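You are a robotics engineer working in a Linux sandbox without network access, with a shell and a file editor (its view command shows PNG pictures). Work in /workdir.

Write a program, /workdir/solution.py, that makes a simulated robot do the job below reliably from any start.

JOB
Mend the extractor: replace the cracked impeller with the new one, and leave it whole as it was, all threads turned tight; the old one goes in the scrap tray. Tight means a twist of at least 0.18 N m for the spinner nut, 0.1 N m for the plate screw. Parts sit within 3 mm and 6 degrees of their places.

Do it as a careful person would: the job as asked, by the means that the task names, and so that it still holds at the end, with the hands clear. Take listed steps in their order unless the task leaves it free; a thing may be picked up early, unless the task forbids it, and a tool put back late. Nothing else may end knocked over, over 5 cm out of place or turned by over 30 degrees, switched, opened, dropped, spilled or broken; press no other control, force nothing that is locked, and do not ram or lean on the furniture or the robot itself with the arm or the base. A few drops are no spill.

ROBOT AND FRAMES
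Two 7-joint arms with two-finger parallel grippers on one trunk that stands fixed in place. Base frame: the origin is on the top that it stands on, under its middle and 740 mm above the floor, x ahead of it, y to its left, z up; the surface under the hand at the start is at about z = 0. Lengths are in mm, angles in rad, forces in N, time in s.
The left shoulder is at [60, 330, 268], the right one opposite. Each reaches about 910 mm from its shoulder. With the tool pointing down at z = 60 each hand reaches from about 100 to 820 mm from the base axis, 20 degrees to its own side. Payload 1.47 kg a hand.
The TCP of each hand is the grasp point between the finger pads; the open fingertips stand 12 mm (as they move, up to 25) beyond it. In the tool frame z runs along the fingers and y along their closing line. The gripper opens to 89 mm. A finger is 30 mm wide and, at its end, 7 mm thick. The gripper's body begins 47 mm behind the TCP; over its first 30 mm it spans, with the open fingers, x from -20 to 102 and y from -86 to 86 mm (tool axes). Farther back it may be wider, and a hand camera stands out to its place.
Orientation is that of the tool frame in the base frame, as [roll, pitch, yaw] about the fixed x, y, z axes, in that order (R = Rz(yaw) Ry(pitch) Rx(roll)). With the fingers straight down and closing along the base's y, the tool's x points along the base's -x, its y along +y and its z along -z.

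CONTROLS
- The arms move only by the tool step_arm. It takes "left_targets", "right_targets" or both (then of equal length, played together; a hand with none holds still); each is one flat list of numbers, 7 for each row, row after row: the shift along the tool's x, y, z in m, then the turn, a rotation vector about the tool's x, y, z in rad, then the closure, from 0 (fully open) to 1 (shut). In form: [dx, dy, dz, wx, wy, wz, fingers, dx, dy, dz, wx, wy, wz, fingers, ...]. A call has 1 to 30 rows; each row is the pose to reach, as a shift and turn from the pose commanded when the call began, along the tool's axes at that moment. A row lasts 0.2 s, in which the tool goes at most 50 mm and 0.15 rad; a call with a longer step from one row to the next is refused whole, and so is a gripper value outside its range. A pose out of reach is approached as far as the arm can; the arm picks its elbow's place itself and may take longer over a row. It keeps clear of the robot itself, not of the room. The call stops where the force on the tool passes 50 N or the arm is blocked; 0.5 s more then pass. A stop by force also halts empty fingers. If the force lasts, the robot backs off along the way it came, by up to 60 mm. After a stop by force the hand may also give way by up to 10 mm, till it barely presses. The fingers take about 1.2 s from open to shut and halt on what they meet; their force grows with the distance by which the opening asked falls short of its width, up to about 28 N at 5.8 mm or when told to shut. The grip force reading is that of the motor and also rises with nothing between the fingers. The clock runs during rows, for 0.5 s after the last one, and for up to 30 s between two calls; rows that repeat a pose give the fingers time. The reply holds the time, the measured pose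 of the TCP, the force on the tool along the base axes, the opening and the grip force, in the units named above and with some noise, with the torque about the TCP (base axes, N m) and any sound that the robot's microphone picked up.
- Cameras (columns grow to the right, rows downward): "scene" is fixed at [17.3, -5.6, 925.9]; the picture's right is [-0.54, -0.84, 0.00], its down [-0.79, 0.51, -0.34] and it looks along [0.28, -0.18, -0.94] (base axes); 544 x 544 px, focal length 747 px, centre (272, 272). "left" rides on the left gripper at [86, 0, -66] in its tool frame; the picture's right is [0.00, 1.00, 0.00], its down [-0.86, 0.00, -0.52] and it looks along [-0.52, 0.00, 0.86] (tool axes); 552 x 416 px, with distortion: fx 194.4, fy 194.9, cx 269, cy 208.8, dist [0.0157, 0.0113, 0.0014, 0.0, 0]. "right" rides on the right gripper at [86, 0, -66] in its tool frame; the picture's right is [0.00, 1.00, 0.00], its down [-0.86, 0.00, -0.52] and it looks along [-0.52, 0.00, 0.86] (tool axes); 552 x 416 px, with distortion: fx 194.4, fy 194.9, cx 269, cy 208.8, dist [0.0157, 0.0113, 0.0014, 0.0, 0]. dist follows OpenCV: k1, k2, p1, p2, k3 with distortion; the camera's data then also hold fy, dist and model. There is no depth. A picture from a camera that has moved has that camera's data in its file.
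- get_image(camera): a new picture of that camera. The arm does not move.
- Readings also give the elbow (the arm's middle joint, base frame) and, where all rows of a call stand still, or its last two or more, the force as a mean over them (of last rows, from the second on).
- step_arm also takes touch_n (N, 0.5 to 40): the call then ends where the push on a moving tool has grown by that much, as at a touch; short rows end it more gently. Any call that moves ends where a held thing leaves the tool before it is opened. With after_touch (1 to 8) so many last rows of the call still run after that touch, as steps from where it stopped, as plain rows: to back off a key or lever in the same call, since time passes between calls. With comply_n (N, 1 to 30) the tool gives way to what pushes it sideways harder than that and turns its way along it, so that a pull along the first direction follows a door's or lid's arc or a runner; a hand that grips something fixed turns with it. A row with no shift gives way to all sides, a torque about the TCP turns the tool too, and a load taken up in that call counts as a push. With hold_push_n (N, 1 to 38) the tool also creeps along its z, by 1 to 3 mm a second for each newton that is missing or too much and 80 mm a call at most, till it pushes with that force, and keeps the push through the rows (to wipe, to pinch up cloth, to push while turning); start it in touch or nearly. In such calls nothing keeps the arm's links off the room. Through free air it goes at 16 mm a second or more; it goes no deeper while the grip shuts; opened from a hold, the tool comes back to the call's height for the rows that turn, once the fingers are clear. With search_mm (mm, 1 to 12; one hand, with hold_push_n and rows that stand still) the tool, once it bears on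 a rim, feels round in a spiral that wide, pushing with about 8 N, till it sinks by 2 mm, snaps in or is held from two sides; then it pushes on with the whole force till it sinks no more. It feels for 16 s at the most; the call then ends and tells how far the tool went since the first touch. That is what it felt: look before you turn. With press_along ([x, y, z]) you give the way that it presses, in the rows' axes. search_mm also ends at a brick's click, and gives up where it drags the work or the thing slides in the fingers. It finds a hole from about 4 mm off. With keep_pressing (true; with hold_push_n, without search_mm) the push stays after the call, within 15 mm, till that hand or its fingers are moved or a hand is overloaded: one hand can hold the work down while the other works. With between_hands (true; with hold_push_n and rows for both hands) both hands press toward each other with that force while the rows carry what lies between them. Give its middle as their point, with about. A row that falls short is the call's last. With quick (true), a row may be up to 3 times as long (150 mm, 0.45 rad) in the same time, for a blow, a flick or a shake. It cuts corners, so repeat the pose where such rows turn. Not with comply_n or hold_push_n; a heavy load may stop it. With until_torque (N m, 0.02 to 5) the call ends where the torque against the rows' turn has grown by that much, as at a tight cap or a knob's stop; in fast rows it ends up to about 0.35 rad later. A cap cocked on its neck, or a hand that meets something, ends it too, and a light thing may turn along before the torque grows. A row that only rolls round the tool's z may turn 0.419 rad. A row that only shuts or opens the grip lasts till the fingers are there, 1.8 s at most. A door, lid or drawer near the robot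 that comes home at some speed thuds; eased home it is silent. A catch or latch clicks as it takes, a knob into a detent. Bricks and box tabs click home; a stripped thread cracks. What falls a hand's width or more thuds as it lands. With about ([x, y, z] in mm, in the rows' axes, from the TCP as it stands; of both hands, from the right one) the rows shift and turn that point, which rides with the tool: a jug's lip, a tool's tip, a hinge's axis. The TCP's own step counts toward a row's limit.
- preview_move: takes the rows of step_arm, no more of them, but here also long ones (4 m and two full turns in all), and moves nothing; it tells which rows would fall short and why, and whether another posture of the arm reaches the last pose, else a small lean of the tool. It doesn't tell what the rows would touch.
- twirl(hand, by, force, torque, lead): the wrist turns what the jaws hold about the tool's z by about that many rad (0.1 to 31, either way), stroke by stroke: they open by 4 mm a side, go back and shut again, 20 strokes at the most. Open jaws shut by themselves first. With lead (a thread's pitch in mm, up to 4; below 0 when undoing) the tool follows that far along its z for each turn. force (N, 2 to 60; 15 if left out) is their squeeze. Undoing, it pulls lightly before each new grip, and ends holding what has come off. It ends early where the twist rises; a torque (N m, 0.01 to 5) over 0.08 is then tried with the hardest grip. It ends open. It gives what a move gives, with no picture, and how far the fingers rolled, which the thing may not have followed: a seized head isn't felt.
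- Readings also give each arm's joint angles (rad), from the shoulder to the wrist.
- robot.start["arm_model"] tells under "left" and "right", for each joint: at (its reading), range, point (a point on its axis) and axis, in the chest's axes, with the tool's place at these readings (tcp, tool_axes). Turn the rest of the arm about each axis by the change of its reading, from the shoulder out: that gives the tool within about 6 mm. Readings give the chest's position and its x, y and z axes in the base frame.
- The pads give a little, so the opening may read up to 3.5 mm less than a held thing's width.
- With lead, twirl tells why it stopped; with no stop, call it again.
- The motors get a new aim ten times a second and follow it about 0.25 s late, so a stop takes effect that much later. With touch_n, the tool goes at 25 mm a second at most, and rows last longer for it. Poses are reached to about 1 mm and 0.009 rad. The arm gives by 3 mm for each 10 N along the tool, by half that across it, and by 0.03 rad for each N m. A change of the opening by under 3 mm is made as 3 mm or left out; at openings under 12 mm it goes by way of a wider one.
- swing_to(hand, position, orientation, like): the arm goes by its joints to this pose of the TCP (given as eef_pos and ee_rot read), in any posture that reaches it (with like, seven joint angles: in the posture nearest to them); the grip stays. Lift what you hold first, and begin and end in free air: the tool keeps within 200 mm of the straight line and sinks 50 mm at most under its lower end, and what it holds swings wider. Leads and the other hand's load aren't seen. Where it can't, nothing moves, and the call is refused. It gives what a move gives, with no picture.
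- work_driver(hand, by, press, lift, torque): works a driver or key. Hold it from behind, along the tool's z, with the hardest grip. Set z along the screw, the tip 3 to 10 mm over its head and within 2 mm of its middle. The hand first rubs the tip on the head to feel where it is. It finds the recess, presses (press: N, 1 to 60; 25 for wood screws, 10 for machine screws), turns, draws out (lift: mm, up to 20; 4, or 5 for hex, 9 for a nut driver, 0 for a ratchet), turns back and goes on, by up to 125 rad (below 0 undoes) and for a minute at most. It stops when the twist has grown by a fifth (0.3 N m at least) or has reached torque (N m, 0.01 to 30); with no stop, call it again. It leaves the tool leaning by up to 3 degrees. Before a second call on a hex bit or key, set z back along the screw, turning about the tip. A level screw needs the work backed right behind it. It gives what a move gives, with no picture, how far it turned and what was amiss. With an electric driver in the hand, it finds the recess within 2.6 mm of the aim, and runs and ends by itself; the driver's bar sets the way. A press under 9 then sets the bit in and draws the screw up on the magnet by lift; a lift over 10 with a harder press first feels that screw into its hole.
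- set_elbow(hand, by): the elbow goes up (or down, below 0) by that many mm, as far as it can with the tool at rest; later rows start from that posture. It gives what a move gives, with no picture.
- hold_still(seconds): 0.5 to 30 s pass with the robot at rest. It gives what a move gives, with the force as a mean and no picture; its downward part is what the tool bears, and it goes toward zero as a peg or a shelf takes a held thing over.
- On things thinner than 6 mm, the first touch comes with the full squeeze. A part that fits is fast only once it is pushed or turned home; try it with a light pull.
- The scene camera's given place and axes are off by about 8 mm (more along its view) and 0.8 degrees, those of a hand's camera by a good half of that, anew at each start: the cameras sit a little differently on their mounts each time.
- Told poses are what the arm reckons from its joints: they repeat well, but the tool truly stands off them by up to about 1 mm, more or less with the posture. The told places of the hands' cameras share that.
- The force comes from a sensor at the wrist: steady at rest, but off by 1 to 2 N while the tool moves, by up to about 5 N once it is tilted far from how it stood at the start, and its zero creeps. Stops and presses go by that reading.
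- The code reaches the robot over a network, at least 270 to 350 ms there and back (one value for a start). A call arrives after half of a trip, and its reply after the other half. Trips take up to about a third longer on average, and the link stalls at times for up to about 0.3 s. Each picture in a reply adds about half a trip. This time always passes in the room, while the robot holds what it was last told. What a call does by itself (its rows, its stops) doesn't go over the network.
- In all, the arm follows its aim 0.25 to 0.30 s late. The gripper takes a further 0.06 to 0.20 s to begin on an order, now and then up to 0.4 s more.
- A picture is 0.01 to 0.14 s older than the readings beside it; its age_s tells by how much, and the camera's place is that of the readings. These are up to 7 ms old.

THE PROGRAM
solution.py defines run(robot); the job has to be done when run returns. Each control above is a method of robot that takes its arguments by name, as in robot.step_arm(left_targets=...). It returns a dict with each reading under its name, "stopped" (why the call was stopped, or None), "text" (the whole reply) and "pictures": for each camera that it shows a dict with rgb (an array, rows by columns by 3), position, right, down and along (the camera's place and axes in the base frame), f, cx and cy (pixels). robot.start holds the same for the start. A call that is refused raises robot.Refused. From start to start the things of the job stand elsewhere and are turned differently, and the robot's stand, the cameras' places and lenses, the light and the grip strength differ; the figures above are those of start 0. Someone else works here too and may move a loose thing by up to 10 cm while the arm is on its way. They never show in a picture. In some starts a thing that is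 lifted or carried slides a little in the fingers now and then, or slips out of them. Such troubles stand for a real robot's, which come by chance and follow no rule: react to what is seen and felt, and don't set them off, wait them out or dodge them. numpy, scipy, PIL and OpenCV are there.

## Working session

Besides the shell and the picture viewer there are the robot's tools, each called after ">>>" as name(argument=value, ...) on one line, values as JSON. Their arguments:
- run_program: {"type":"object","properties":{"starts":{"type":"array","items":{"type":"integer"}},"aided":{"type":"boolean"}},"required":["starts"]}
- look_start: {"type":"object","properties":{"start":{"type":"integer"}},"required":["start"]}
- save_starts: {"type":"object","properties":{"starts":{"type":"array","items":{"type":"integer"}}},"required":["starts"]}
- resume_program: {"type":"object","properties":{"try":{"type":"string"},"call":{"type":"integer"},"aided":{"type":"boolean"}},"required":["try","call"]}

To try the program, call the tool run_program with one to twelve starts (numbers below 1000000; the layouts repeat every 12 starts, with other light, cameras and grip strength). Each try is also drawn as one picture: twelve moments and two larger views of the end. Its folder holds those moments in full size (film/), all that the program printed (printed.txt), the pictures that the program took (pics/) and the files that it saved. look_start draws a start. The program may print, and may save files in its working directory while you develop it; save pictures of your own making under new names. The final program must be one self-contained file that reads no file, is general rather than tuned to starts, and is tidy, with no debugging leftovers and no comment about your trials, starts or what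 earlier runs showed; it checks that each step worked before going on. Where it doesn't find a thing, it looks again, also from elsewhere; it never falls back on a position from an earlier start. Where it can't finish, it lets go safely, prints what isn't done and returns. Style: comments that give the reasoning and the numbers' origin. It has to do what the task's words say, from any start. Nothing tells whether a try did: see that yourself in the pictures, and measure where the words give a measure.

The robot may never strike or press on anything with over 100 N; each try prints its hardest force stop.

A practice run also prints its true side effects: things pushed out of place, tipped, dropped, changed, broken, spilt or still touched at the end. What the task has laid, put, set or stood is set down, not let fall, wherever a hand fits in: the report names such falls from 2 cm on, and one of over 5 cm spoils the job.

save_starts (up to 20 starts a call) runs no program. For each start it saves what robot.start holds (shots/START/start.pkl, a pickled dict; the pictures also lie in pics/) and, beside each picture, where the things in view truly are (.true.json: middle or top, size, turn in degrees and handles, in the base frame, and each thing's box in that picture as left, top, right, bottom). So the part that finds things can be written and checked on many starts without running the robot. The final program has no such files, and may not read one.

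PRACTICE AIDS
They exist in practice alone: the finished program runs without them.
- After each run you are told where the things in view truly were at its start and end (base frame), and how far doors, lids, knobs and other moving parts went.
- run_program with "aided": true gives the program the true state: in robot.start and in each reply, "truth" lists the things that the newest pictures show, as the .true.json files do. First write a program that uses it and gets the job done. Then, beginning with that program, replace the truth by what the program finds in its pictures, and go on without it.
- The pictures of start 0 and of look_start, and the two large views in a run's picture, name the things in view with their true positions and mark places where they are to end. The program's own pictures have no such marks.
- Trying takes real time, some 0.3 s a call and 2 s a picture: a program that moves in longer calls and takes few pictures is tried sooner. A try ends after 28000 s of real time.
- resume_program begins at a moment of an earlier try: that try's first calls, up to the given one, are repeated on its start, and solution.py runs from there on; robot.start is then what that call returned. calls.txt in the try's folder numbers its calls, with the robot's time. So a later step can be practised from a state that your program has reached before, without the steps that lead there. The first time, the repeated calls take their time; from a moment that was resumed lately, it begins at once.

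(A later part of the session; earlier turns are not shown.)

```bash
cd /workdir; sed -n 1,360p src/g_job.py
```

```text
# ---------------------------------------------------------------------------------- the job

STROKE_OPENING = 40.0  # the fingers between two strokes on the nut, 6 mm off it on each side


class Job(Hands):
    """The steps of the repair. Each can be tried again after it went wrong part of the way."""

    def __init__(self, robot):
        super().__init__(robot)
        self.levels = [SCREW_IN, SCREW_IN]  # how high each screw stands
        self.turns = [0.0, 0.0]  # how far each has been undone
        self.tight = [True, True]
        self.caught = [False, False]  # whether it may hang by the very start of its thread
        self.slid = np.zeros(6)  # how far the fan was slid to make room
        self.driver_turn = self.driver_lean = 0.0  # the hand's yaw on the driver, from the stand's, and its lean
        self.barred = None  # (arm, part) where that arm found no way to the part's place

    # ------------------------------------------------------------------------------ getting to know the table

    def survey(self):
        """Finds everything from above, then calibrates both cameras on the grille."""
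        views = {arm: [] for arm in self.arms}
        order = sorted(self.arms, key=lambda arm: abs(arm.aim[1]))
        for arm in order:
            arm.move(at_height(arm.aim, max(arm.aim[2], 330)))  # over the driver and the easel
        for turn in (0.0, 0.8, -0.8):
            for arm in order:
                for y, yaw in ((110, 0.15), (330, -0.45)):
                    if self.travel(arm, pose((300, y * arm.side), 390, (yaw + turn) * arm.side), OPEN, alone=False):
                        views[arm].append(arm.look())
            everything = sum(views.values(), [])
            fan, score = search(everything, self.grille, self.grille.home, MAP[0, 0] / 2 + MAP[-1, -1] / 2, (330, 640))
            self.stand.pose, votes = find_stand(everything, self.stand)
            scores = [score]
            for part in (self.new, self.tray):
                part.pose, score = search(everything, part, 0, MAP[0, 0] / 2 + MAP[-1, -1] / 2, (330, 640))
                scores.append(score)
            if min(scores) > 0.35 and votes > 0.9:
                break
        else:
            raise Trouble("the fan, the new impeller, the tray or the driver is not to be seen")
        self.housing.pose = at_height(fan, 0)
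        self.room.survey(everything)
        for arm in order[::-1]:
            views[arm] += self.calibrate(arm, views[arm])
        everything = sum(views.values(), [])
        self.housing.pose = find_spout(everything, self.housing.pose)
        for part in (self.new, self.tray, self.stand):
            part.pose, _ = fit(everything, part, part.pose)
        self.room.survey(everything)

    def calibrate(self, arm, earlier):
        """Fits the camera's mounting to pictures of the grille from several sides and heights.

        The earlier pictures were taken from far to its side, and so fix the camera's turn about the tool.
        """
        views, far, seems_at, last = [], [], [], self.grille.at
        for turn, z in ((0.0, 300), (1.7, 240), (0.6, 150), (-0.6, 150), (-1.7, 240)):
            for ahead in (0, 50, 100):  # farther out, where the mast or an arm's base is near
                goal = pose(last[:2] + [ahead, 0], z, arm.azimuth(last) + turn)
                if self.room.clearance(arm, goal, OPEN)[0] > 12 and self.travel(arm, goal):
                    views.append(arm.look())
                    if z > 200:  # closer up, a camera's error is enough to take one louvre for the next
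                        at, share = seeming_pose(views[-1], self.grille, last, 25 if far else 130)
                        if share > 0.8:
                            far.append(views[-1])
                            seems_at.append(at)
                            last = at_height(at, last[2])
                    break
        share = 0
        if len(far) > 1:
            last, _ = fit(far, self.grille, last, seems_at=seems_at)
            last, share = fit(views, self.grille, last, reach=4, seems_at=[last] * len(views))
        if share < 0.8:
            raise Trouble(f"the {arm.name} camera's pictures of the grille don't agree")
        last, _ = fit(views + earlier, self.grille, last, reach=3, seems_at=[last] * len(views + earlier))
        self.housing.pose = at_height(last, 0)
        return views

    # ------------------------------------------------------------------------------ planning

    def swings(self, arm, held, axis, heights):
        """Ranges of yaw, of three, two and one quarter turns, in which the arm can turn a load at that axis."""
        yaws = arm.azimuth(axis) + np.arange(-16, 17) * QUARTER / 8
        grip = inverse(held)
        room = np.min([self.room.clearance(arm, [compose(pose(axis, z, yaw), grip) for yaw in yaws], STROKE_OPENING,
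                                           self.housing.pose) for z in heights], 0)
        for quarters in (3, 2, 1):
            worst = ndimage.minimum_filter1d(room, 8 * quarters + 1, mode="constant", cval=-np.inf)
            best = np.argmax(np.minimum(worst, 30) - 0.1 * np.abs(yaws - yaws[16]))
            if worst[best] > 12:
                yield yaws[best - 4 * quarters], yaws[best + 4 * quarters]

    def driver_choices(self):
        """Ways to grip the driver with which both screws can be turned by half a turn or more at a stroke.

        The hand leans away from its own shoulder where the stand is close to it.
        """
        found = []
        for arm in self.arms:
            for lean in (0.0, 0.15, 0.3, 0.45):
                held = inverse(pose((0, 0), self.driver.grip_height, 0, (lean, 0)))
                swing = min(np.ptp(next(self.swings(arm, held, place(self.housing.pose, (*screw, 0)), (SCREW_IN, CARRY)), 0))
                            for screw in SCREWS)
                if swing > 3:
                    found += [(merit + 4 * swing - 40 * lean - 8 * (lean > 0), arm, tool) for tool, room, merit
                              in zip(*self.grips(arm, self.driver, self.driver.at, lean)) if room > 5]
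        return best_first(found)

    def presses(self, arm, tool):
        """Poses in which the other hand can hold the spout down while this one grips the grille there."""
        found = []
        outward = self.housing.pose[3] + QUARTER
        tip = place(self.housing.pose, (SPOUT[0], SPOUT[1], SPOUT_TOP))
        for lean in (0.4, 0.55):
            for turn in (-2.2, -QUARTER, -0.95, 0.95, QUARTER, 2.2):
                corner = (7 * abs(np.sin(turn)) + 13 * abs(np.cos(turn))) * np.sin(lean)  # it touches first
                press = pose(tip, tip[2] + corner, arm.other.unwound(tip, outward + turn), lean * heading(outward))
                press[:3] = place(press, (0, 0, finger_reach(0)))
                poses = [press, compose(press, pose((0, 0), HOVER, 0))]
                room = min(self.room.clearance(arm.other, poses, 0, self.housing.pose,
                                               (tool + [0, 0, up, 0, 0, 0], self.grille.grip_width)).min() for up in (0, 25))
                if room > 5:
                    found.append((min(room, 25) - 3 * abs(press[3] - arm.other.azimuth(tip)) - 20 * lean, press))
        return sorted(found, key=lambda way: -way[0])

    def grille_choices(self):
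        """Grips on the grille that leave the other hand a way to the spout.

        Fingers that close along the spout's line are best at keeping the fan from tipping.
        """
        found, arms = [], [arm for arm in self.arms if self.can_park(arm, self.grille)]
        for rank, (arm, tool) in enumerate(self.choices(self.grille, leans=[0.0])):
            for merit, press in self.presses(arm, tool)[:1] if arm in arms else []:
                found.append((merit - 2 * rank + 15 * abs(np.cos(tool[3] - self.housing.pose[3])), arm, tool, press))
        for arm, tool, press in best_first(found):
            above = compose(press, pose((0, 0), HOVER, 0))
            if any(self.room.routes(arm.other, arm.other.rest, above, OPEN, (tool, self.grille.grip_width))):
                yield arm, tool

    def workable(self, at):
        """Whether the grille and the screws can be reached with the fan at that pose."""
        real, self.housing.pose = self.housing.pose, at
        fine = bool(self.driver_choices()) and any(self.grille_choices())
        self.housing.pose = real
        return fine

    # ------------------------------------------------------------------------------ the fan as a whole

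    def slide_fan(self, way):
        """Slides the closed fan over the table by the grille's boss."""
        def end(_):
            return at_height(self.housing.pose + way[-1], self.grille.home)

        arm = self.fetch(self.grille, lambda: self.choices(self.grille, end, (0.0, 0.2, 0.3, 0.4)))
        start = self.housing.pose
        try:
            arm.play(polyline(arm.aim + way, 5), touch_n=15)  # it slides with 5 N
        finally:
            self.housing.pose = pose(arm.load_pose(), 0, start[3])
            self.slid[:2] += (self.housing.pose - start)[:2]
            self.release(arm)
        expected = self.housing.pose
        self.locate(arm, self.housing)
        self.slid[:2] += (self.housing.pose - expected)[:2]

    def make_room(self):
        """Where the fan stands too close to the robot, slides it to the nearest spot with room to spare."""
        for _ in range(3):
            for way in self.room.slides(self.housing, 11):
                spare = 8 if len(way) > 1 else 2  # a slide ends some mm off
                ends = [self.housing.pose + way[-1] + pose(spare * heading(k * QUARTER), 0, 0) for k in range(4)]
                if not np.any(way[-1] % 20) and all(map(self.workable, ends)):
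                    break
            else:
                raise Trouble("there is no room to work on the fan")
            if len(way) == 1:
                return
            self.slide_fan(way)
        raise Trouble("the fan doesn't slide to where there is room")

    def restore_fan(self):
        if np.linalg.norm(self.slid) > 12:
            way = min(self.room.slides(self.housing, 4), key=lambda way: np.linalg.norm(way[-1] + self.slid))
            if len(way) > 1:
                self.slide_fan(way)
        if np.linalg.norm(self.slid) > 30:
            raise Trouble("the fan is not back where it stood")

    # ------------------------------------------------------------------------------ the grille

    def take_off_grille(self):
        """The catch can hold more than the fan weighs, so the other hand holds the spout down."""
        if not self.closed:
            return self.put_aside(self.grille)
        self.make_room()
        arm = self.fetch(self.grille, self.grille_choices)
        holder, start = arm.other, arm.aim
        for _, press in self.presses(arm, arm.aim)[:4]:
            above = compose(press, pose((0, 0), HOVER, 0))
            if self.travel(holder, above, 0, [press], alone=False):
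                break
        else:
            raise Trouble("the other hand doesn't get to the spout")
        if not holder.move(compose(press, pose((0, 0), -6, 0)), 5, touch_n=4) or abs(holder.aim[2] - press[2]) > 5:
            raise Trouble("the other hand missed the spout")
        holder.wait(4, hold_push_n=15)
        idle = arm.push
        for _ in range(10):
            arm.rise(3, 1.5)
            if "pop" in arm.reply["text"] or (arm.pose[2] > start[2] + 5 and idle - arm.push < 3):
                self.closed = False
                break
        else:
            arm.move(start, 3)
        holder.move(above, 8)
        if self.closed:
            raise Trouble("the grille doesn't come off")
        self.retire(holder)
        self.lift(arm)
        self.park(arm)

    def put_aside(self, part):
        """Takes a part that is free off the fan."""
        if not part.aside:
            arms = [arm for arm in self.arms if self.can_park(arm, part)]
            arm = self.fetch(part, lambda: (way for way in self.choices(part) if way[0] in arms))
            self.lift(arm, CARRY + 8)  # the screws hang out below the plate
            self.park(arm)

    def put_on_grille(self):
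        if self.closed:
            return
        arm, at = self.bring_square(self.grille)
        self.seat(arm, at, RIM + 4, 6)
        for force in (3, 3, 12, 22, 32, 38):
            if force == 3:
                self.wiggle(arm, 1.2, 0.014)
            else:
                arm.wait(8, hold_push_n=force)
            if "snap" in arm.reply["text"]:
                break
        else:
            arm.move(arm.pose, 2)
            raise Trouble("the grille doesn't snap in")
        arm.move(arm.pose, 2)
        self.closed = True
        self.release(arm)

    def bring_square(self, part):
        """Brings the plate or grille over the housing, which is measured first: they will hide it."""
        def choices():
            return self.choices(part, lambda _: at_height(self.housing.pose, part.home))

        for arm, tool in islice(choices(), 4):
            over = compose(at_height(self.housing.pose, part.home), compose(inverse(part.at), tool))
            if self.travel(arm, pose(over, 140, arm.unwound(over, over[3])), OPEN):
                self.locate(arm, self.housing)
                break
        arm = self.fetch(part, choices)
        if part is self.plate and part.aside:
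            self.centre_screws(arm)
        self.lift(arm)
        at = self.bring_handily(arm, at_height(self.housing.pose, part.home))
        if at is None:
            raise Trouble(f"there is no way to the housing with the {part.name}")
        self.check_load(arm)
        return arm, at

    # ------------------------------------------------------------------------------ threads

    def begin_strokes(self, arm, axis, heights, undo):
        """Carries the load over the axis, to the start of the widest stroke there is room for."""
        for swing in self.swings(arm, arm.held, axis, heights):
            start, end = swing if undo else swing[::-1]
            stroke = arm.carrying(line(pose(axis, heights[0], start), pose(axis, heights[0], end), turn=QUARTER))
            if self.travel(arm, arm.carrying(pose(axis, CARRY, start)), then=stroke):
                return start, end
        raise Trouble(f"there is no room to turn the {arm.load.name}")

    def tighten(self, arm, end, step, press, torque):
        """Turns the load clockwise toward the yaw end; tells whether the twist reached that torque twice in a row.

        Only a twist that is felt on the move counts: at rest the fan creeps round and takes it off.
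        """
        def bites(yaw, step):
            return arm.roll(yaw, step, hold_push_n=press, until_torque=max(torque - arm.twist, torque / 2))

        while arm.load_yaw > end + 0.03:
            if bites(max(end, arm.load_yaw - 2.4), step):  # as far as fits into one call
                arm.wait(2, hold_push_n=press)
                if bites(arm.load_yaw - 0.4, 0.05):
                    return True
        return False

    def take_driver(self):
        """Draws the driver from its stand. If it slides in the fingers, it goes straight back for a new grip."""
        arm = self.fetch(self.driver, self.driver_choices)
        start, width = arm.aim, arm.width
        self.driver_turn, self.driver_lean = start[3] - self.stand.pose[3], np.hypot(*start[4:])
        self.lift(arm, POST_TOP + 15)
        try:
            self.check_load(arm)
            if abs(arm.width - width) > 0.5 or arm.load_pose()[2] < POST_TOP + 7:
                raise Trouble("the driver slid in the fingers")
        except Trouble:
            if arm.width > self.driver.grip_width / 2:
                arm.move(start, 5, touch_n=10)
                if arm.pose[2] < start[2] + 40:  # the tip is well inside the bore
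                    self.release(arm)
            raise
        return arm

    def gauge_driver(self, arm, mark, at, beside):
        """Stands the driver's tip beside a mark, and measures both in one picture; returns the mark's pose.

        The touch gives the tip's height, which the camera can hardly tell from its place.
        """
        self.check_load(arm)
        arm.move(arm.carrying(at_height(beside, beside[2] + 14)))
        self.lower(arm, at_height(beside, beside[2] - 6))
        arm.wait(4, hold_push_n=5)
        view, stands = arm.look(), arm.load_pose()
        arm.rise(16, 6)
        whole = Part("driver", 17, 205, QUARTER, self.driver.edges + TIP)
        tip, share = fit([view], whole, at_height(stands, beside[2]), np.array([4, 2, 0, 0.02, 0.04, 0.005]), 5)
        found, seen = fit([view], mark, at, np.array([1, 1, 1, 0, 0, 0]), 4)
        if abs(stands[2] - beside[2]) > 8 or min(share, seen) < AGREE:
            raise Trouble(f"the driver's tip and the {mark.name} are not where they should be")
        arm.held = compose(inverse(view.tool), tip)
        return found

    def stow_driver(self, arm):
        def bore():
            at = self.driver.at
            return pose(at, at[2], arm.unwound(at, at[3] + self.driver_turn + aside))

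        for _ in range(3):
            for aside in (0, 0.3, -0.3):
                if self.bring(arm, bore(), POST_TOP + 15):
                    break
            else:
                raise Trouble("there is no way back to the stand")
            self.locate(arm, self.stand)
            if self.over(arm, bore(), POST_TOP + 15):
                break
        mouth = at_height(bore(), POST_TOP)
        mouth[:2] = self.gauge_driver(arm, BORE_MOUTH, mouth, compose(mouth, pose((0, 10), 0, 0)))[:2]
        self.seat(arm, at_height(mouth, POST_TOP - 15), POST_TOP + 4)
        # The bore is long and close, so it takes some force to set a leaning driver upright.
        for radius in (0, 2, 4):
            if radius:
                self.wiggle(arm, radius, force=6)
            if self.lower(arm, at_height(mouth, self.driver.home), 10) < 6:
                return self.release(arm)
        raise Trouble("the driver sticks in its stand")

    def turn_screws(self, undo):
        todo = [k for k in (0, 1) if (self.turns[k] < SCREW_TURNS or self.caught[k] if undo else not self.tight[k])]
```

```bash
cd /workdir; sed -n 360,700p src/g_job.py
```

```text
        todo = [k for k in (0, 1) if (self.turns[k] < SCREW_TURNS or self.caught[k] if undo else not self.tight[k])]
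        if todo:
            arm = self.take_driver()
            for k in todo:
                if not any(self.turn_screw(arm, k, undo) for _ in range(5)):
                    raise Trouble("a plate screw doesn't " + ("come out" if undo else "go tight"))
            self.stow_driver(arm)

    def aim_driver(self, arm, k, undo):
        """Sets the driver's tip over a screw; returns the screw's axis and the yaws at which a stroke starts and ends."""
        def spot(aside=0.0):
            return place(self.housing.pose, (SCREWS[k][0], SCREWS[k][1] + aside, 0))

        for _ in range(3):
            start, end = self.begin_strokes(arm, spot(), (SCREW_IN, CARRY), undo)
            self.locate(arm, self.housing)
            if self.over(arm, spot(), CARRY):
                break
        aside = 18 * np.sign(np.sin(self.housing.pose[3] - start) + 1e-9)  # the shaft mustn't hide the screw
        axis = self.gauge_driver(arm, SCREW_HEAD, pose(spot(), self.levels[k], 0), pose(spot(aside), PLATE_TOP, start))
        if np.linalg.norm(arm.held[:3]) > self.driver.grip_height + 17:  # the fingers are then on its cap
            raise Trouble("the driver has slid too far down the fingers")
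        if np.hypot(*arm.held[4:]) < self.driver_lean - 0.08:  # the hand needs most of its lean to reach the stand
            raise Trouble("the driver has swivelled in the fingers")
        arm.align(arm.carrying(pose(axis, SCREW_OUT + SCREW_RECESS + 3, start)))
        return axis, start, end

    def enter_recess(self, arm, axis, level, undo):
        arm.tare()
        self.lower(arm, pose(axis, level, 0))
        arm.wait(2, hold_push_n=7)
        # A twist to and fro would make a free screw catch its thread and jam.
        free = level > SCREW_OUT - 1.5
        if arm.load_pose()[2] > level + 1.5 and not (free and undo):
            self.wiggle(arm, 1.0, 0 if free else 0.2, 4)

    def leave_recess(self, arm, axis, level):
        """Slowly, lest the tip take a free screw along."""
        arm.move(arm.carrying(pose(axis, max(arm.load_pose()[2], level) + SCREW_RECESS + 3, arm.load_yaw)), 2)

    def turn_screw(self, arm, k, undo):
        """Turns a screw free or tight; gives up where the tip's height shows that it left the recess or slid.

        Strokes of whole quarter turns keep the cross in line with its recess.
        """
        axis, start, end = self.aim_driver(arm, k, undo)
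        if self.caught[k]:  # a screw that has only just caught its thread jams, but runs true once it is further in
            arm.roll(min(start + np.pi, end), 0.4)
            self.enter_recess(arm, axis, self.levels[k], False)
            arm.roll(start, 0.2, hold_push_n=7, until_torque=0.15)
            self.turns[k], self.caught[k] = SCREW_TURNS - 1.2, False
            self.leave_recess(arm, axis, self.levels[k])
            arm.roll(start, 0.4)
        turn, done = (end - start) / (2 * np.pi), False
        for stroke in range(int((SCREW_TURNS + 2.5) / abs(turn))):
            level = self.levels[k]
            self.enter_recess(arm, axis, level, undo)
            if undo:  # from 0.3 N m on the fan turns along, which only the first loosening may take
                self.tight[k] = False
                bites = arm.roll(end, 0.4, hold_push_n=7, until_torque=0.15 if level > SCREW_IN + 2 else 0.5)
            else:  # fast rows overshoot, so they are kept for where the screw is far from home
                near = level + SCREW_PITCH * turn < SCREW_IN + 1
                bites = self.tighten(arm, end, 0.12 if near else 0.4, 9, 0.16)
            tip = arm.load_pose()[2]
            top = tip > SCREW_OUT - 1.5
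            lost = stroke > 0 and abs(tip - np.clip(level + SCREW_PITCH * turn, SCREW_IN, SCREW_OUT)) > 1.5
            if not lost:
                self.levels[k] = np.clip(tip, SCREW_IN, SCREW_OUT)
                # The count of turns has to agree with the height, but a free screw rises no further.
                shown, turns = (tip - SCREW_IN) / SCREW_PITCH, self.turns[k] + (arm.load_yaw - start) / (2 * np.pi)
                self.turns[k] = np.clip(turns, shown - 0.6, np.inf if top else shown + 0.7)
                self.tight[k] = not undo and bites and tip < SCREW_IN + 1.2
                self.caught[k] = undo and bites and top
                done = self.turns[k] >= SCREW_TURNS and not self.caught[k] if undo else self.tight[k]
            if bites and top and not undo:  # it went in askew
                arm.roll(start, 0.2, hold_push_n=4, until_torque=0.15)
            self.leave_recess(arm, axis, level)
            if lost or done or bites:
                break
            arm.roll(start, 0.4)
        arm.move(arm.carrying(pose(axis, CARRY, arm.load_yaw)), 2)
        return done

    def nut_holds(self, arm):
        """Whether the nut is on its thread: a pull of 2 mm then takes about 5 N."""
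        start = arm.pose
        arm.play([at_height(arm.aim, start[2] + up) for up in (0, 1, 2.2, 2.2, 2.2)])
        holds = arm.pose[2] < start[2] + 1.2
        if holds:
            arm.move(at_height(arm.aim, start[2]))
        return holds

    def regrip_nut(self, arm, axis, yaw):
        arm.grip(STROKE_OPENING)
        arm.held = inverse(pose((0, 0), self.nut.grip_height, 0))
        arm.move(arm.carrying(pose(axis, self.nut.seat[2], arm.load_yaw)))
        arm.roll(yaw, 0.4)
        arm.tare()
        arm.grip(0)
        if abs(arm.width - self.nut.grip_width) > 3:
            raise Trouble("the fingers lost the nut")

    def nut_swing(self, arm):
        held = inverse(pose((0, 0), self.nut.grip_height, 0))
        return next(self.swings(arm, held, self.housing.pose, (self.nut.home, CARRY)), None)

    def grip_nut(self):
        """Grips the nut on its shaft at the start of an undoing stroke; returns the arm and that stroke's yaws."""
        def choices():
            ways = best_first([(np.ptp(swing) - arm.radius(self.housing.pose) / 1000, arm, swing)
                               for arm in self.arms for swing in [self.nut_swing(arm)] if swing])
            height = self.nut.seat[2] + self.nut.grip_height
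            return [(arm, pose(self.housing.pose, height, swing[0])) for arm, swing in ways]

        arm = self.fetch(self.nut, choices)
        swing = self.nut_swing(arm)
        if swing is None:
            raise Trouble("there is no room to turn the nut")
        return arm, swing

    def take_off_nut(self):
        nut = self.nut
        if not self.nut_on:
            return self.put_aside(nut)
        arm, (start, end) = self.grip_nut()
        axis, climb = self.housing.pose, NUT_PITCH * (end - start) / (2 * np.pi)
        # The push keeps the fan from turning along while the nut breaks loose.
        arm.wait(3, hold_push_n=12)
        arm.roll(start + 0.7, 0.07, hold_push_n=12)
        arm.move(at_height(arm.aim, arm.pose[2]))
        for _ in range(int(NUT_PITCH * (NUT_TURNS + 3) / climb)):
            arm.roll(end, 0.4, climb)
            nut.seat[2] = min(nut.seat[2] + climb, nut.home + NUT_PITCH * NUT_TURNS)
            if not self.nut_holds(arm):
                self.nut_on = False
                self.lift(arm)
                return self.park(arm)
            self.regrip_nut(arm, axis, start)
        raise Trouble("the spinner nut doesn't come off")

    def start_nut(self):
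        """Brings the nut to the shaft and turns it till its thread has caught; returns as grip_nut does."""
        nut = self.nut

        def choices():
            ways = self.choices(nut, lambda _: at_height(self.housing.pose, nut.home))
            return (way for way in ways if self.nut_swing(way[0]))

        arm = self.fetch(nut, choices)
        self.lift(arm)
        for _ in range(3):
            start, end = self.begin_strokes(arm, self.housing.pose, (nut.home, CARRY), False)
            self.locate(arm, self.housing)
            if self.over(arm, self.housing.pose, CARRY):
                break
        self.check_load(arm)
        axis, nut.seat[2] = self.housing.pose, nut.home + NUT_PITCH * NUT_TURNS
        for radius in (0, 1.0, 1.8, 2.6):
            arm.align(arm.carrying(pose(axis, SHAFT_TOP + 4, start)))
            self.lower(arm, pose(axis, nut.seat[2], start))
            if radius:
                self.wiggle(arm, radius)
            arm.roll(end, 0.3, hold_push_n=4, until_torque=0.25)
            if self.nut_holds(arm):
                nut.seat[2] += NUT_PITCH * (end - start) / (2 * np.pi)
                self.nut_on = True
                return arm, self.nut_swing(arm) or (end, start)
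            arm.rise(SHAFT_TOP + 4 - arm.load_pose()[2], 3)
            arm.roll(start, 0.4)
        raise Trouble("the spinner nut doesn't catch its thread")

    def put_on_nut(self):
        nut = self.nut
        arm, (end, start) = self.grip_nut() if self.nut_on else self.start_nut()
        axis, climb = self.housing.pose, NUT_PITCH * (end - start) / (2 * np.pi)
        for _ in range(int(NUT_PITCH * (NUT_TURNS + 2) / -climb)):
            self.regrip_nut(arm, axis, start)
            near = nut.seat[2] + climb < nut.home + 0.6 * NUT_PITCH
            tight = self.tighten(arm, end, 0.1 if near else 0.4, 10, 0.22)
            nut.seat[2] = max(nut.seat[2] + NUT_PITCH * (arm.load_yaw - start) / (2 * np.pi), nut.home)
            arm.move(at_height(arm.aim, arm.pose[2]))
            if tight:
                self.release(arm)
                if nut.seat[2] < nut.home + 2 * NUT_PITCH:
                    return
                self.take_off_nut()
                raise Trouble("the spinner nut binds before it is down")
        raise Trouble("the spinner nut doesn't go tight")

    # ------------------------------------------------------------------------------ plate and impellers

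    def take_off_plate(self):
        self.turn_screws(undo=True)
        try:
            self.put_aside(self.plate)
        except Stuck:  # a screw still holds by its last turn
            self.caught = [True, True]
            raise

    def centre_screws(self, arm):
        """Slides the plate over the table along a shrinking spiral, which sweeps its screws to their holes' middles.

        They stand up to 2 mm off there, and one that hangs over 1.5 mm off misses its boss and topples.
        """
        spiral = np.zeros((84, 6))
        spiral[:, :2] = (np.linspace(3.6, 0.5, 84) * heading(np.arange(84) * QUARTER / 2)).T
        arm.play([*(arm.aim + spiral), arm.aim, arm.aim])

    def put_on_plate(self):
        if self.plate.pose is not None:
            arm, at = self.bring_square(self.plate)
            self.seat(arm, at, RIM + 2.5, 2)
            self.release(arm)

    def tray_spot(self, arm):
        """The place in the tray that lies handiest for the arm, 10 mm or more from the tray's walls."""
        spots = place(self.tray.pose, [(x, y, 0) for x in (0, -18, 18) for y in (0, -8, 8)])
        return pose(min(spots, key=lambda spot: abs(arm.radius(spot) - HANDY)), TRAY_FLOOR, 0)

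    def bring_round(self, part, target, end):
        """Fetches an impeller and brings it over the pose end(arm) in the tray or housing, which is then measured."""
        def choices():
            return (way for way in self.choices(part, end) if self.barred != (way[0], part))

        if not any(choices()):  # no one grip will do at both ends, so it is set down between the arms
            arm = self.fetch(part, lambda: self.choices(part, leans=(0.0, 0.2, 0.4) if part.aside else (0.0, 0.2)))
            self.lift(arm)
            self.park(arm, pose((HANDY, 0), 0, 0))
            self.barred = self.barred if any(choices()) else None
        arm = self.fetch(part, choices)
        self.lift(arm)
        for _ in range(3):
            at = self.bring_handily(arm, end(arm))
            if at is None:
                self.barred = arm, part
                raise Trouble(f"there is no way to the {target.name} with the {part.name}")
            self.locate(arm, target)
            if self.over(arm, end(arm), CARRY):
                self.check_load(arm, exact=target is self.housing)
                return arm, pose(end(arm), at[2], at[3])
        raise Trouble(f"the {target.name} doesn't stay in one place")

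    def scrap_old(self):
        arm, at = self.bring_round(self.old, self.tray, self.tray_spot)
        arm.move(arm.carrying(at_height(at, 45)), 12)
        if self.lower(arm, at) > 6:
            raise Trouble("the old impeller doesn't go down into the tray")
        self.release(arm, TRAY_FLOOR)

    def put_in_new(self):
        arm, at = self.bring_round(self.new, self.housing, lambda _: at_height(self.housing.pose, self.new.home))
        self.seat(arm, at, RIM + 4, 4)
        self.release(arm)

    # ------------------------------------------------------------------------------ the whole

    def free_hands(self):
        """After a trouble: puts away what is held and takes both hands back to their rests."""
        for arm in self.arms:
            arm.move(arm.pose)
        for arm in self.arms:
            part = arm.load
            if part is None:
                if arm.aim[2] < 200:
                    arm.rise(HOVER, 10)
            elif abs(arm.width - part.grip_width) > 4:
                self.fallen, arm.load = (arm, part, arm.load_pose()), None
                arm.grip(part.opening)
                arm.rise(HOVER + 20, 10)
            elif part is self.driver:
                arm.rise(max(POST_TOP + 15 - arm.load_pose()[2], 1), 3)
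                self.stow_driver(arm)
            elif self.fastened(part):
                self.release(arm)
            else:
                self.lift(arm)
                self.park(arm)
        if self.fallen:
            self.find_fallen(*self.fallen)
            self.fallen = None
        for arm in sorted(self.arms, key=lambda arm: -np.hypot(*arm.aim[4:])):  # a leaning hand is the outer one
            self.retire(arm)

    def let_go(self):
        """The last resort: sets down what is still held right where it is."""
        for arm in self.arms:
            if arm.load:
                self.lower(arm, pose((0, 0), 0, 0))
                self.release(arm, 0)

    def steps(self):
        return [("finding the things", self.survey),
                ("taking off the grille", self.take_off_grille),
                ("undoing the plate screws", lambda: self.turn_screws(undo=True)),
                ("taking off the plate", self.take_off_plate),
                ("taking off the spinner nut", self.take_off_nut),
                ("putting the cracked impeller in the tray", self.scrap_old),
                ("putting in the new impeller", self.put_in_new),
                ("tightening the spinner nut", self.put_on_nut),
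                ("putting on the plate", self.put_on_plate),
                ("tightening the plate screws", lambda: self.turn_screws(undo=False)),
                ("snapping on the grille", self.put_on_grille),
                ("sliding the fan back", self.restore_fan),
                ("taking the hands clear", self.free_hands)]

    def works(self, name, step):
        try:
            step()
        except (Trouble, self.arms[0].robot.Refused) as trouble:
            print(f"While {name}: {trouble}.")
            return False
        return True

    def attempt(self, name, step):
        for _ in range(6):
            if self.works(name, step):
                return True
            if not any(self.works("freeing the hands", self.free_hands) for _ in range(3)):
                self.works("letting go", self.let_go)
                break
        return False


def run(robot):
    job = Job(robot)
    steps = job.steps()
    for done, (name, step) in enumerate(steps):
        if not job.attempt(name, step):
            print("Not done: " + "; ".join(name for name, _ in steps[done:]) + ".")
            return
    print("The new impeller is in, the extractor is whole, and the cracked impeller is in the tray.")
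```

```bash
cd /workdir; cat src/a_geo.py src/c_parts.py dev/wrap.py
```

```text
"""Mends the extractor fan: grille, plate screws, plate, spinner nut and cracked impeller come
off, the new impeller goes on, and everything goes back in the reverse order.

Lengths are in mm, angles in rad, forces in N, torques in N m.
A tool pose is [x, y, z, yaw, lean x, lean y]: the fingers point down, the hand's camera stands
toward the azimuth yaw, and the wrist is then tipped toward (lean x, lean y) by that vector's
length. A thing's pose is [x, y, z, yaw] of the middle of its underside.
"""
from itertools import islice, product

import cv2
import numpy as np
from scipy import ndimage
from scipy.optimize import least_squares
from scipy.spatial import cKDTree
from scipy.spatial.distance import cdist
from scipy.spatial.transform import Rotation

QUARTER = np.pi / 2
OPEN = 89.0
FLIP = np.diag([1.0, -1.0, -1.0])  # from a pose's axes (z up) to the tool's (z along the fingers)


class Trouble(Exception):
    """A step did not work."""


class Stuck(Trouble):
    """A part that should be free is held fast."""


# ---------------------------------------------------------------------------------- geometry

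def wrap(angle, period=2 * np.pi):
    return (angle + period / 2) % period - period / 2


def heading(angle):
    return np.array([np.cos(angle), np.sin(angle)])


def pose(xy, z, yaw, lean=(0.0, 0.0)):
    return np.array([xy[0], xy[1], z, yaw, lean[0], lean[1]], float)


def at_height(p, z):
    p = np.array(p, float)
    p[..., 2] = z
    return p


def tipping(lean):
    """Rotations that tip the vertical toward each lean vector."""
    flat = np.reshape(lean, (-1, 2))
    turns = Rotation.from_rotvec(np.c_[-flat[:, 1], flat[:, 0], np.zeros(len(flat))])
    return turns.as_matrix().reshape(np.shape(lean)[:-1] + (3, 3))


def frame(p):
    """The axes of one pose or many, as columns, with z up."""
    c, s = np.cos(p[..., 3]), np.sin(p[..., 3])
    o = np.zeros_like(c)
    return tipping(p[..., 4:6]) @ np.stack([c, -s, o, s, c, o, o, o, o + 1], -1).reshape(c.shape + (3, 3))


def pose_of(position, axes, near_yaw):
    """The pose with these axes; of the yaws a full turn apart, the one nearest near_yaw."""
    lean = axes[:2, 2] / np.sinc(np.arccos(np.clip(axes[2, 2], -1, 1)) / np.pi)
    x = tipping(lean).T @ axes[:, 0]
    return pose(position, position[2], near_yaw + wrap(np.arctan2(x[1], x[0]) - near_yaw), lean)


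def place(p, points):
    """Points given in the axes of pose p, in the base frame."""
    return p[:3] + np.asarray(points, float) @ frame(p).T


def compose(a, b):
    """Pose b, given in the axes of pose a, in the base frame."""
    return pose_of(place(a, b[:3]), frame(a) @ frame(b), a[3] + b[3])


def inverse(p):
    return pose_of(-p[:3] @ frame(p), frame(p).T, -p[3])


def line(a, b, step=30.0, turn=0.13):
    """Poses from a (left out) to b, at most step mm and turn rad apart."""
    d = b - a
    n = max(1, np.linalg.norm(d[:3]) / step, np.linalg.norm(d[3:]) / turn)
    n = int(np.ceil(n - 1e-9))
    return a + d * np.arange(1, n + 1)[:, None] / n


def polyline(points, step=30.0, turn=0.13):
    return np.vstack([line(a, b, step, turn) for a, b in zip(points[:-1], points[1:])])


# Measures of the extractor and its driver, taken from close pictures and by touch.
PLATE_TOP, SHAFT_TOP, RIM, SPOUT_TOP, POST_TOP, TRAY_FLOOR = 56.0, 54.0, 62.0, 52.0, 85.0, 4.0
SPOUT = (22.0, 97.0, 35.0, 17.0, SPOUT_TOP)  # on the housing's +y side
SCREWS = ((61.2, 0.0), (-61.2, 0.0))
SCREW_IN, SCREW_OUT = 57.0, 63.0  # height of the driver's tip in a screw that is tight or free
SCREW_RECESS, SCREW_PITCH = 3.0, 1.0
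SCREW_HANG = 10.0  # how far a free screw hangs below the plate
SCREW_TURNS = 6.55  # the thread's six turns, and half a turn to be sure
NUT_PITCH, NUT_TURNS = 1.25, 6.4
BORE = (-33.0, 27.5)  # the driver's place in its stand


def make_parts():
    louvres = [Edge(square(half, 15.8), "white", 6.0) for half in (63.05, 51.7, 40.3, 29.1)]
    # The driver's edges are those of its red cap and collar, on the flat (+x) that faces the camera.
    handle = [Edge(mirrored([(15.6, y, 189.4) for y in (5.5, 7, 8.5)], (1, 0, 0)), "red"),
              Edge(mirrored([(10.3, y, 125.2) for y in (1, 3, 5)], (-1, 0, 0)), "red"),
              Edge(mirrored([(9.0, y, 103.0) for y in (1, 2.5, 4)], (1, 0, 0)), "red"),
              Edge(mirrored([(x, 14.8, 197.0) for x in (2, 5, 8)], (0, 1, 0)), "red"),
              Edge(mirrored([(3.0, 11.9, z) for z in (108, 112)], (0, 1, 0)), "red")]
    rings = [[Edge(ring(39.75, 34), channel, 8.5, foot=ring(39.75, 32.7))] for channel in ("white", "green")]
    parts = housing, grille, plate, nut, old, new, _, stand, driver = [
        Part("housing", 80, RIM, QUARTER, [Edge(square(78, 59.7, 20), "white", 4.0)], extra=[SPOUT]),
        Part("grille", 80, 32, QUARTER, louvres + [Edge(square(21, 31, 6), "white")], (43, 42, 62), 57.7),
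        Part("plate", 75.5, 15, QUARTER, [Edge(square(75.5, 2.7, 20), "blue", foot=square(75.5, 0, 20))],
             (20.5, 82, OPEN), 52.0),
        Part("nut", 14, 20, 0, [Edge(ring(11.8, 15.5), "red", foot=ring(13.3, 0))], (30, 27.6, 44), 42.0),
        Part("old impeller", 44, 34, 0, rings[0], (38, 23.3, 38), 12.0),
        Part("new impeller", 44, 34, 0, rings[1], (38, 23.3, 38), 12.0),
        Part("tray", (75, 65), 30, np.pi, [Edge(square((75, 65), 30), "red", foot=square((72, 62), 0))]),
        Part("stand", (55, 47.5), 32, np.pi, [Edge(square((55, 47.5), 12), "wood", foot=square((55, 47.5), 0))],
             extra=[(*BORE, 18, 18, POST_TOP)]),
        Part("driver", 17, 205, QUARTER, handle, (172, 31.7, 55), 12.0),
    ]
    for part in (grille, plate, nut, old, new):
        part.host = housing
    driver.host, driver.seat[:2] = stand, BORE
    plate.grip_turns += QUARTER / 2  # on the diagonal, clear of its bars and screws, with both screws in view
    old.play = new.play = np.array([4, 1, 2, 0, 0.03, 0.003])
    nut.play = np.array([4, 1, 0.5, 0, 0, 0])  # too small for a picture to tell its lean
    return parts


# Marks that are measured from close up: the end of the driver's shaft, a screw's head, the stand's bore.
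TIP = [Edge(mirrored([(0.3, y, 0) for y in (0.2, 0.5, 0.8, 1.1)], (1, 0, 0)), "dark"),
       Edge(mirrored([(0, 2.7, z) for z in (6, 7.5, 9, 10.5)], (0, 1, 0)), "dark")]
SCREW_HEAD = Part("screw", 4.7, 3, 0, [Edge(ring(4.7, 2, count=16), "steel")])
BORE_MOUTH = Part("bore", 3.1, 0, 0, [Edge(ring(3.1, 0, count=16), "dark")])




# ======================= development wrapper (not part of the final program) =======================
import pickle, time, traceback, sys
np.set_printoptions(precision=2, suppress=True, linewidth=220)
_print = print; LOG = open("log.txt", "w")
def print(*a, **k):
    _print(*a, file=LOG, flush=True)
    if str(a[0]).startswith(("While", "== FAIL", "== CRASH", "== DONE", "Not done")): _print(*a)
SHOTS = []; TRUTH = {}; STATE = {}
TN = {"screw": "plate screw", "housing": "fan housing", "grille": "fan grille", "plate": "inlet plate", "nut": "spinner nut", "old impeller": "cracked impeller",
      "new impeller": "new impeller", "tray": "scrap tray", "stand": "screwdriver stand", "driver": "cross screwdriver"}
def fp(p): return "(%.1f %.1f %.1f y%.1f l%.1f,%.1f)" % (*p[:3], *np.degrees(p[3:6]))
_play, _look, _fit, _search, _reaches = Arm.play, Arm.look, fit, search, Arm.reaches
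CALLS = [0]
class Counting:
    def __init__(s, r): s.r = r; s.start = r.start; s.Refused = r.Refused
    def __getattr__(s, n):
        f = getattr(s.r, n)
        def g(**k):
            out = f(**k); CALLS[0] += 1; STATE["last"] = out
            return out
        return g
def play(self, poses, **o):
    who = [f.name for f in traceback.extract_stack(limit=14)[:-1] if f.name not in ("move", "rise", "wait", "<lambda>", "roll")][-1]
    try:
        return _play(self, poses, **o)
    except self.robot.Refused as e: print("    refused", str(e)[:150]); raise
    finally:
        r = self.reply; heard = " ".join(x for x in r["text"].split("\n") if x.startswith("heard"))
        print("  #%d t%.0f %s %s n%d %s %s F%s Mz%.2f w%.1f J%d/%d/%d %s %s" % (CALLS[0], r["clock"], self.name[0], who, len(np.atleast_2d(poses)),
              ",".join("%s%g" % (k[0], v) for k, v in o.items() if k != "press_along"), fp(self.pose), np.round(self.read("ft_force"), 1), self.read("moment")[2], self.width, *np.degrees(self.read("joint angles")[1:4]),
              (r["stopped"] or "")[11:75], heard), flush=True)
def look(self):
    v = _look(self); r = STATE["last"]; P = dict(r["pictures"][self.name])
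    P.update(cam=self.name, pose=v.tool, w=self.width, truth=r.get("truth"), mount=self.mount.copy(), call=CALLS[0], step=STATE.get("step"),
             load=self.load and self.load.name, held=None if self.load is None else self.held.copy(), who=[f.name for f in traceback.extract_stack(limit=7)[:-1]])
    SHOTS.append(P); TRUTH.clear()
    for t in r.get("truth") or []:
        if "centre" in t: TRUTH.setdefault(t["name"], []).append(t)
    if "plate screw" in TRUTH and STATE.get("step", 0) > 1: print("      screws", [(t["centre"], t["foot_top_z"], t["tilt"]) for t in TRUTH["plate screw"]])
    return v
def fit(views, part, guess, *a, **k):
    t0 = time.process_time(); p, s = _fit(views, part, guess, *a, **k); e = ""
    for t in sorted(TRUTH.get(TN.get(part.name), []), key=lambda t: np.linalg.norm(p[:2] - t["centre"][:2]))[:1]:
        c = np.array(t["centre"][:2], float); y = np.radians(t["yaw"])
        if part.name == "housing": c -= 17 * heading(y + QUARTER)
        mid = place(p, (0, 0, part.height / 2))
        e = "err %s dyaw %.1f true z %s tilt %s" % (mid[:2] - c, np.degrees(wrap(p[3] - y, QUARTER)) if part.period else 0, t["foot_top_z"], t["tilt"])
    print("    fit[%d] %s x%d %s share %.2f moved %.1f %s" % (len(SHOTS) - 1, part.name, len(views), fp(p), s, np.linalg.norm((p - guess)[:3]), e), flush=True)
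    return p, s
def search(views, part, *a):
    p, s = _search(views, part, *a); print("    search %s %s %.2f" % (part.name, fp(p), s)); return p, s
def reaches(self, way):
    ok = _reaches(self, way)
    if not ok: print("    unreachable", self.name, len(way), fp(way[-1]), STATE["last"]["text"][:150].replace("\n", " | "))
    return ok
Arm.play, Arm.look, Arm.reaches = play, look, reaches
def snapshot(job):
    return dict(seat=job.nut.seat.copy(), parts={p.name: p.pose for p in job.room.parts}, arms={a.name: dict(mount=a.mount.copy(), aim=a.aim.copy(), opening=a.opening, load=a.load and a.load.name, held=a.held) for a in job.arms},
                room=(job.room.easel, job.room.table, job.room.walls), job={k: (v.copy() if isinstance(v, (list, np.ndarray)) else v) for k, v in vars(job).items() if k in KEEP})
KEEP = ("caught", "tight", "turns", "closed", "levels", "nut_on", "slid", "driver_turn", "driver_lean")
def run(robot):
    robot = Counting(robot); job = Job(robot); snaps = {}; first = 0
    if RESUME:
        first = RESUME[1]; S = pickle.loads(RESUME[0])
        for p in job.room.parts: p.pose = S["parts"][p.name]
        for a in job.arms:
            d = S["arms"][a.name]; a.mount[:] = d["mount"]; a.aim = d["aim"]; a.opening = d["opening"]; a.held = d["held"]
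            a.load = next((p for p in job.room.parts if p.name == d["load"]), None)
        job.room.easel, job.room.table, job.room.walls = S["room"]; vars(job).update(S["job"]); job.nut.seat = S["seat"]
    try:
        for k, (name, step) in enumerate(job.steps()):
            if k < first: continue
            if k >= STOP: break
            STATE["step"] = k; snaps[k] = (CALLS[0], pickle.dumps(snapshot(job)))
            print("== STEP %d %s at call %d cpu %.0f" % (k, name, CALLS[0], time.process_time()), flush=True)
            if not job.attempt(name, step):
                print("== FAILED", name); break
            if k == 0: print("   easel", job.room.easel, "sides", job.room.walls, "fan", fp(job.housing.pose), "mounts", [a.mount * [1, 1, 1, 57.3, 57.3, 57.3] for a in job.arms])
        else: print("== DONE")
    except Exception: print("== CRASH"); print(traceback.format_exc()); _print(traceback.format_exc()[-500:])
    snaps["end"] = (CALLS[0], pickle.dumps(snapshot(job)))
    pickle.dump(SHOTS, open("shots.pkl", "wb")); pickle.dump(snaps, open("snaps.pkl", "wb"))
```

```bash
cd /workdir; ls runs | sed 's/_start.*//' | uniq -c | tail -12; for d in runs/048_* runs/049_* runs/050_*; do echo "--- $d"; awk '/^== STEP 8/{f=1} /^== STEP 9/{f=0} f' $d/log.txt | grep -E "^  #.* (lower|wiggle|settle) |^While" | head -7 | cut -c1-150; done
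```

```text
     12 039
      1 040
      6 041
     12 042
      1 043
     12 044
     12 045
     12 046
     12 047
     12 048
     12 049
     12 050
--- runs/048_start156
--- runs/048_start157
  #505 t1027 r lower n3 t3 (162.4 -155.3 74.2 y103.8 l-1.8,6.9) F[ 0.1 -0.1 -0.7] Mz0.00 w81.9 J-43/39/174 row 3 (right hand): the force on the tool c
--- runs/048_start158
  #553 t1237 r lower n4 t3 (177.9 -97.1 79.0 y62.6 l0.0,-0.0) F[-1.4  0.6 -5. ] Mz0.02 w82.0 J-27/19/169 row 2 (right hand): the force on the tool cha
  #554 t1242 r wiggle n18 h3 (177.9 -96.7 73.2 y62.9 l-0.3,0.2) F[0.6 0.3 0.6] Mz0.11 w82.0 J-25/19/169  
  #555 t1243 r lower n2 t3 (178.0 -96.5 73.1 y62.7 l-0.4,0.2) F[-0.6  0.7  0. ] Mz0.08 w82.0 J-25/20/169 row 2 (right hand): the force on the tool cha
--- runs/048_start159
  #568 t1191 l lower n4 t3 (180.3 -141.2 77.6 y-57.0 l-0.0,0.2) F[ 0.   0.5 -1. ] Mz-0.03 w81.9 J19/35/123 row 3 (left hand): the force on the tool ch
  #569 t1196 l wiggle n18 h3 (181.3 -141.0 73.0 y-56.9 l-0.4,0.2) F[ 1.1 -2.3  1.5] Mz0.04 w81.9 J19/34/123  
  #570 t1197 l lower n1 t3 (181.1 -140.8 72.6 y-56.8 l-0.5,0.2) F[ 0.2 -0.3  0.6] Mz0.06 w81.9 J19/34/123 row 1 (left hand): the force on the tool cha
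--- runs/048_start160
  #473 t963 l lower n4 t3 (257.0 -60.9 73.0 y-82.8 l-0.1,0.1) F[-1.1  0.   0.4] Mz0.03 w82.1 J9/20/134 row 4 (left hand): the force on the tool change
--- runs/048_start161
  #492 t997 r lower n4 t3 (216.4 -47.8 72.5 y27.7 l-0.0,0.1) F[ 0.4 -1.2 -0.6] Mz0.01 w82.1 J-12/31/157 row 4 (right hand): the force on the tool chan
--- runs/048_start162
  #448 t903 r lower n4 t3 (174.6 -45.3 81.0 y13.3 l0.1,-0.1) F[ 0.7 -1.1 -2.2] Mz-0.07 w82.0 J-18/35/160 row 2 (right hand): the force on the tool cha
  #449 t907 r wiggle n18 h3 (174.2 -44.9 75.4 y13.4 l-0.1,-0.2) F[ 0.   0.8 -0.7] Mz0.00 w82.0 J-17/36/160  
  #450 t908 r lower n2 t3 (174.6 -44.7 75.5 y13.4 l-0.1,-0.1) F[-0.2  0.2 -0.5] Mz-0.02 w82.0 J-17/36/160 row 1 (right hand): the force on the tool ch
--- runs/048_start163
  #466 t962 l lower n3 t3 (161.4 129.3 73.1 y-48.3 l-3.2,3.4) F[-0.2  0.5  0.4] Mz-0.07 w82.1 J-42/27/179 row 3 (left hand): the force on the tool cha
--- runs/048_start164
  #451 t935 r lower n4 t3 (190.4 -136.0 72.4 y92.0 l0.1,0.6) F[ 0.8 -0.1 -0.1] Mz0.01 w81.9 J-31/7/174 row 4 (right hand): the force on the tool chang
--- runs/048_start165
  #455 t935 l lower n4 t3 (175.7 112.8 81.5 y-49.4 l3.4,-3.9) F[-0.1  0.4 -1.1] Mz-0.01 w82.0 J-26/13/167 row 2 (left hand): the force on the tool cha
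  #456 t939 l wiggle n18 h3 (175.8 112.5 80.4 y-49.7 l3.3,-3.7) F[ 1.6  0.2 -1.1] Mz0.04 w82.0 J-26/13/167  
  #457 t940 l lower n3 t3 (175.8 112.6 80.1 y-49.8 l3.3,-3.7) F[ 0.2  0.6 -1.1] Mz-0.01 w82.0 J-26/13/167 row 1 (left hand): the force on the tool cha
  #458 t943 l wiggle n18 h3 (175.0 112.8 77.6 y-49.3 l3.4,-3.8) F[ 0.  -0.2 -0.4] Mz-0.05 w82.0 J-25/13/167 row 11 (left hand): the force on the tool 
While putting on the plate: left hand: stopped in row 11 (left hand): the force on the tool passed its limit at 50 N (the readings are from after the 
  #468 t964 l lower n14 t3 (98.9 582.6 30.3 y81.3 l1.2,7.8) F[-0.1  0.3 -1.3] Mz-0.02 w82.0 J-13/-46/164 row 13 (left hand): the force on the tool cha
While putting on the plate: the fingers don't get hold of the plate.
--- runs/048_start166
  #518 t1195 l lower n4 t3 (130.7 -138.4 72.4 y46.4 l-0.4,-0.6) F[ 0.3  0.2 -0.6] Mz0.03 w81.9 J14/6/126 row 4 (left hand): the force on the tool chan
--- runs/048_start167
  #538 t1067 l lower n4 t3 (210.0 -190.4 73.2 y-42.6 l-0.1,0.1) F[-0.8 -0.4  0.3] Mz0.01 w82.1 J26/18/110 row 4 (left hand): the force on the tool cha
--- runs/049_start168
--- runs/049_start169
--- runs/049_start170
--- runs/049_start171
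--- runs/049_start172
--- runs/049_start173
--- runs/049_start174
--- runs/049_start175
--- runs/049_start176
--- runs/049_start177
--- runs/049_start178
--- runs/049_start179
--- runs/050_start180
--- runs/050_start181
--- runs/050_start182
--- runs/050_start183
--- runs/050_start184
--- runs/050_start185
  #457 t910 r lower n4 t3 (215.0 -48.8 73.2 y28.9 l-0.3,0.2) F[-0.7  0.  -0.8] Mz-0.01 w82.0 J-13/31/158 row 4 (right hand): the force on the tool cha
--- runs/050_start186
  #486 t964 r lower n5 t3 (175.1 -44.9 80.2 y11.6 l0.2,-0.2) F[-0.1 -0.3 -2.8] Mz-0.03 w82.1 J17/149/160 row 4 (right hand): the force on the tool cha
  #487 t968 r wiggle n18 h3 (175.4 -45.7 77.0 y11.7 l0.0,-0.9) F[ 1.9 -3.1  1.3] Mz0.00 w82.1 J17/148/161  
  #488 t970 r lower n2 t3 (175.4 -45.6 76.8 y11.7 l0.2,-0.9) F[0.5 1.  3.4] Mz-0.06 w82.1 J17/148/161 row 2 (right hand): the force on the tool change
  #489 t974 r wiggle n18 h3 (176.0 -44.8 77.1 y11.6 l0.0,-0.8) F[ 0.8  1.9 -1.5] Mz0.02 w82.1 J17/147/161  
  #490 t975 r lower n2 t3 (175.4 -44.5 77.4 y11.6 l0.1,-0.7) F[ 1.  -1.5 -1.1] Mz-0.06 w82.1 J17/147/160 row 1 (right hand): the force on the tool cha
  #491 t980 r wiggle n18 h3 (175.9 -44.6 77.9 y11.4 l0.0,-0.6) F[ 1.9 -1.3  2.1] Mz-0.19 w82.1 J17/146/160  
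  #492 t980 r lower n3 t3 (175.4 -44.3 78.0 y11.6 l0.0,-0.7) F[0.3 0.7 4.4] Mz-0.11 w82.1 J17/146/160 row 1 (right hand): the force on the tool change
--- runs/050_start187
  #478 t1026 l lower n4 t3 (164.4 119.2 80.8 y-50.9 l-0.1,0.0) F[-1.4  0.3 -3.4] Mz0.04 w81.9 J-35/23/173 row 3 (left hand): the force on the tool cha
  #479 t1031 l wiggle n18 h3 (164.8 117.9 72.7 y-51.2 l-0.2,-0.0) F[ 1.3 -0.2  2.3] Mz-0.07 w81.9 J-33/24/173  
  #480 t1032 l lower n1 t3 (164.8 118.0 72.7 y-51.2 l-0.2,-0.1) F[ 0.1 -0.3  0.7] Mz-0.08 w81.9 J-33/24/173 row 1 (left hand): the force on the tool c
--- runs/050_start188
  #462 t943 r lower n5 t3 (191.8 -135.1 72.3 y92.0 l-0.1,-0.1) F[-1.1 -1.3  1.6] Mz0.08 w82.1 J-32/6/174 row 5 (right hand): the force on the tool cha
--- runs/050_start189
  #456 t935 l lower n4 t3 (174.6 111.2 79.9 y-48.0 l0.1,-0.5) F[-0.2  0.2  1.2] Mz-0.01 w82.2 J-31/22/171 row 3 (left hand): the force on the tool cha
  #457 t940 l wiggle n18 h3 (174.9 111.7 80.2 y-48.2 l0.1,-0.4) F[-0.1  0.2  0.6] Mz-0.03 w82.2 J-31/22/171  
  #458 t941 l lower n3 t3 (174.9 111.7 80.2 y-48.2 l0.2,-0.4) F[ 0.   0.4 -0.3] Mz-0.02 w82.2 J-31/22/171 row 2 (left hand): the force on the tool cha
  #459 t946 l wiggle n18 h3 (175.5 111.3 80.1 y-48.0 l0.1,-0.4) F[ 0.1 -0.2  0.5] Mz-0.07 w82.2 J-31/22/171  
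  #460 t947 l lower n3 t3 (175.6 111.3 80.1 y-47.9 l0.2,-0.4) F[0.1 0.1 0.5] Mz-0.04 w82.2 J-31/22/171 row 2 (left hand): the force on the tool change
  #461 t951 l wiggle n18 h3 (175.6 110.9 80.5 y-48.2 l-0.3,-0.3) F[ 1.8 -1.4  1.7] Mz-0.17 w82.2 J-31/22/171  
  #462 t952 l lower n3 t3 (174.7 111.1 80.4 y-48.1 l-0.3,-0.4) F[ 0.5 -0.2  0.4] Mz-0.07 w82.2 J-31/22/171 row 2 (left hand): the force on the tool ch
--- runs/050_start190
--- runs/050_start191
  #495 t990 l lower n5 t3 (214.6 -189.6 72.8 y-36.3 l-0.0,-0.1) F[-0.3  1.7  0.5] Mz0.06 w82.1 J26/15/110 row 5 (left hand): the force on the tool cha
```

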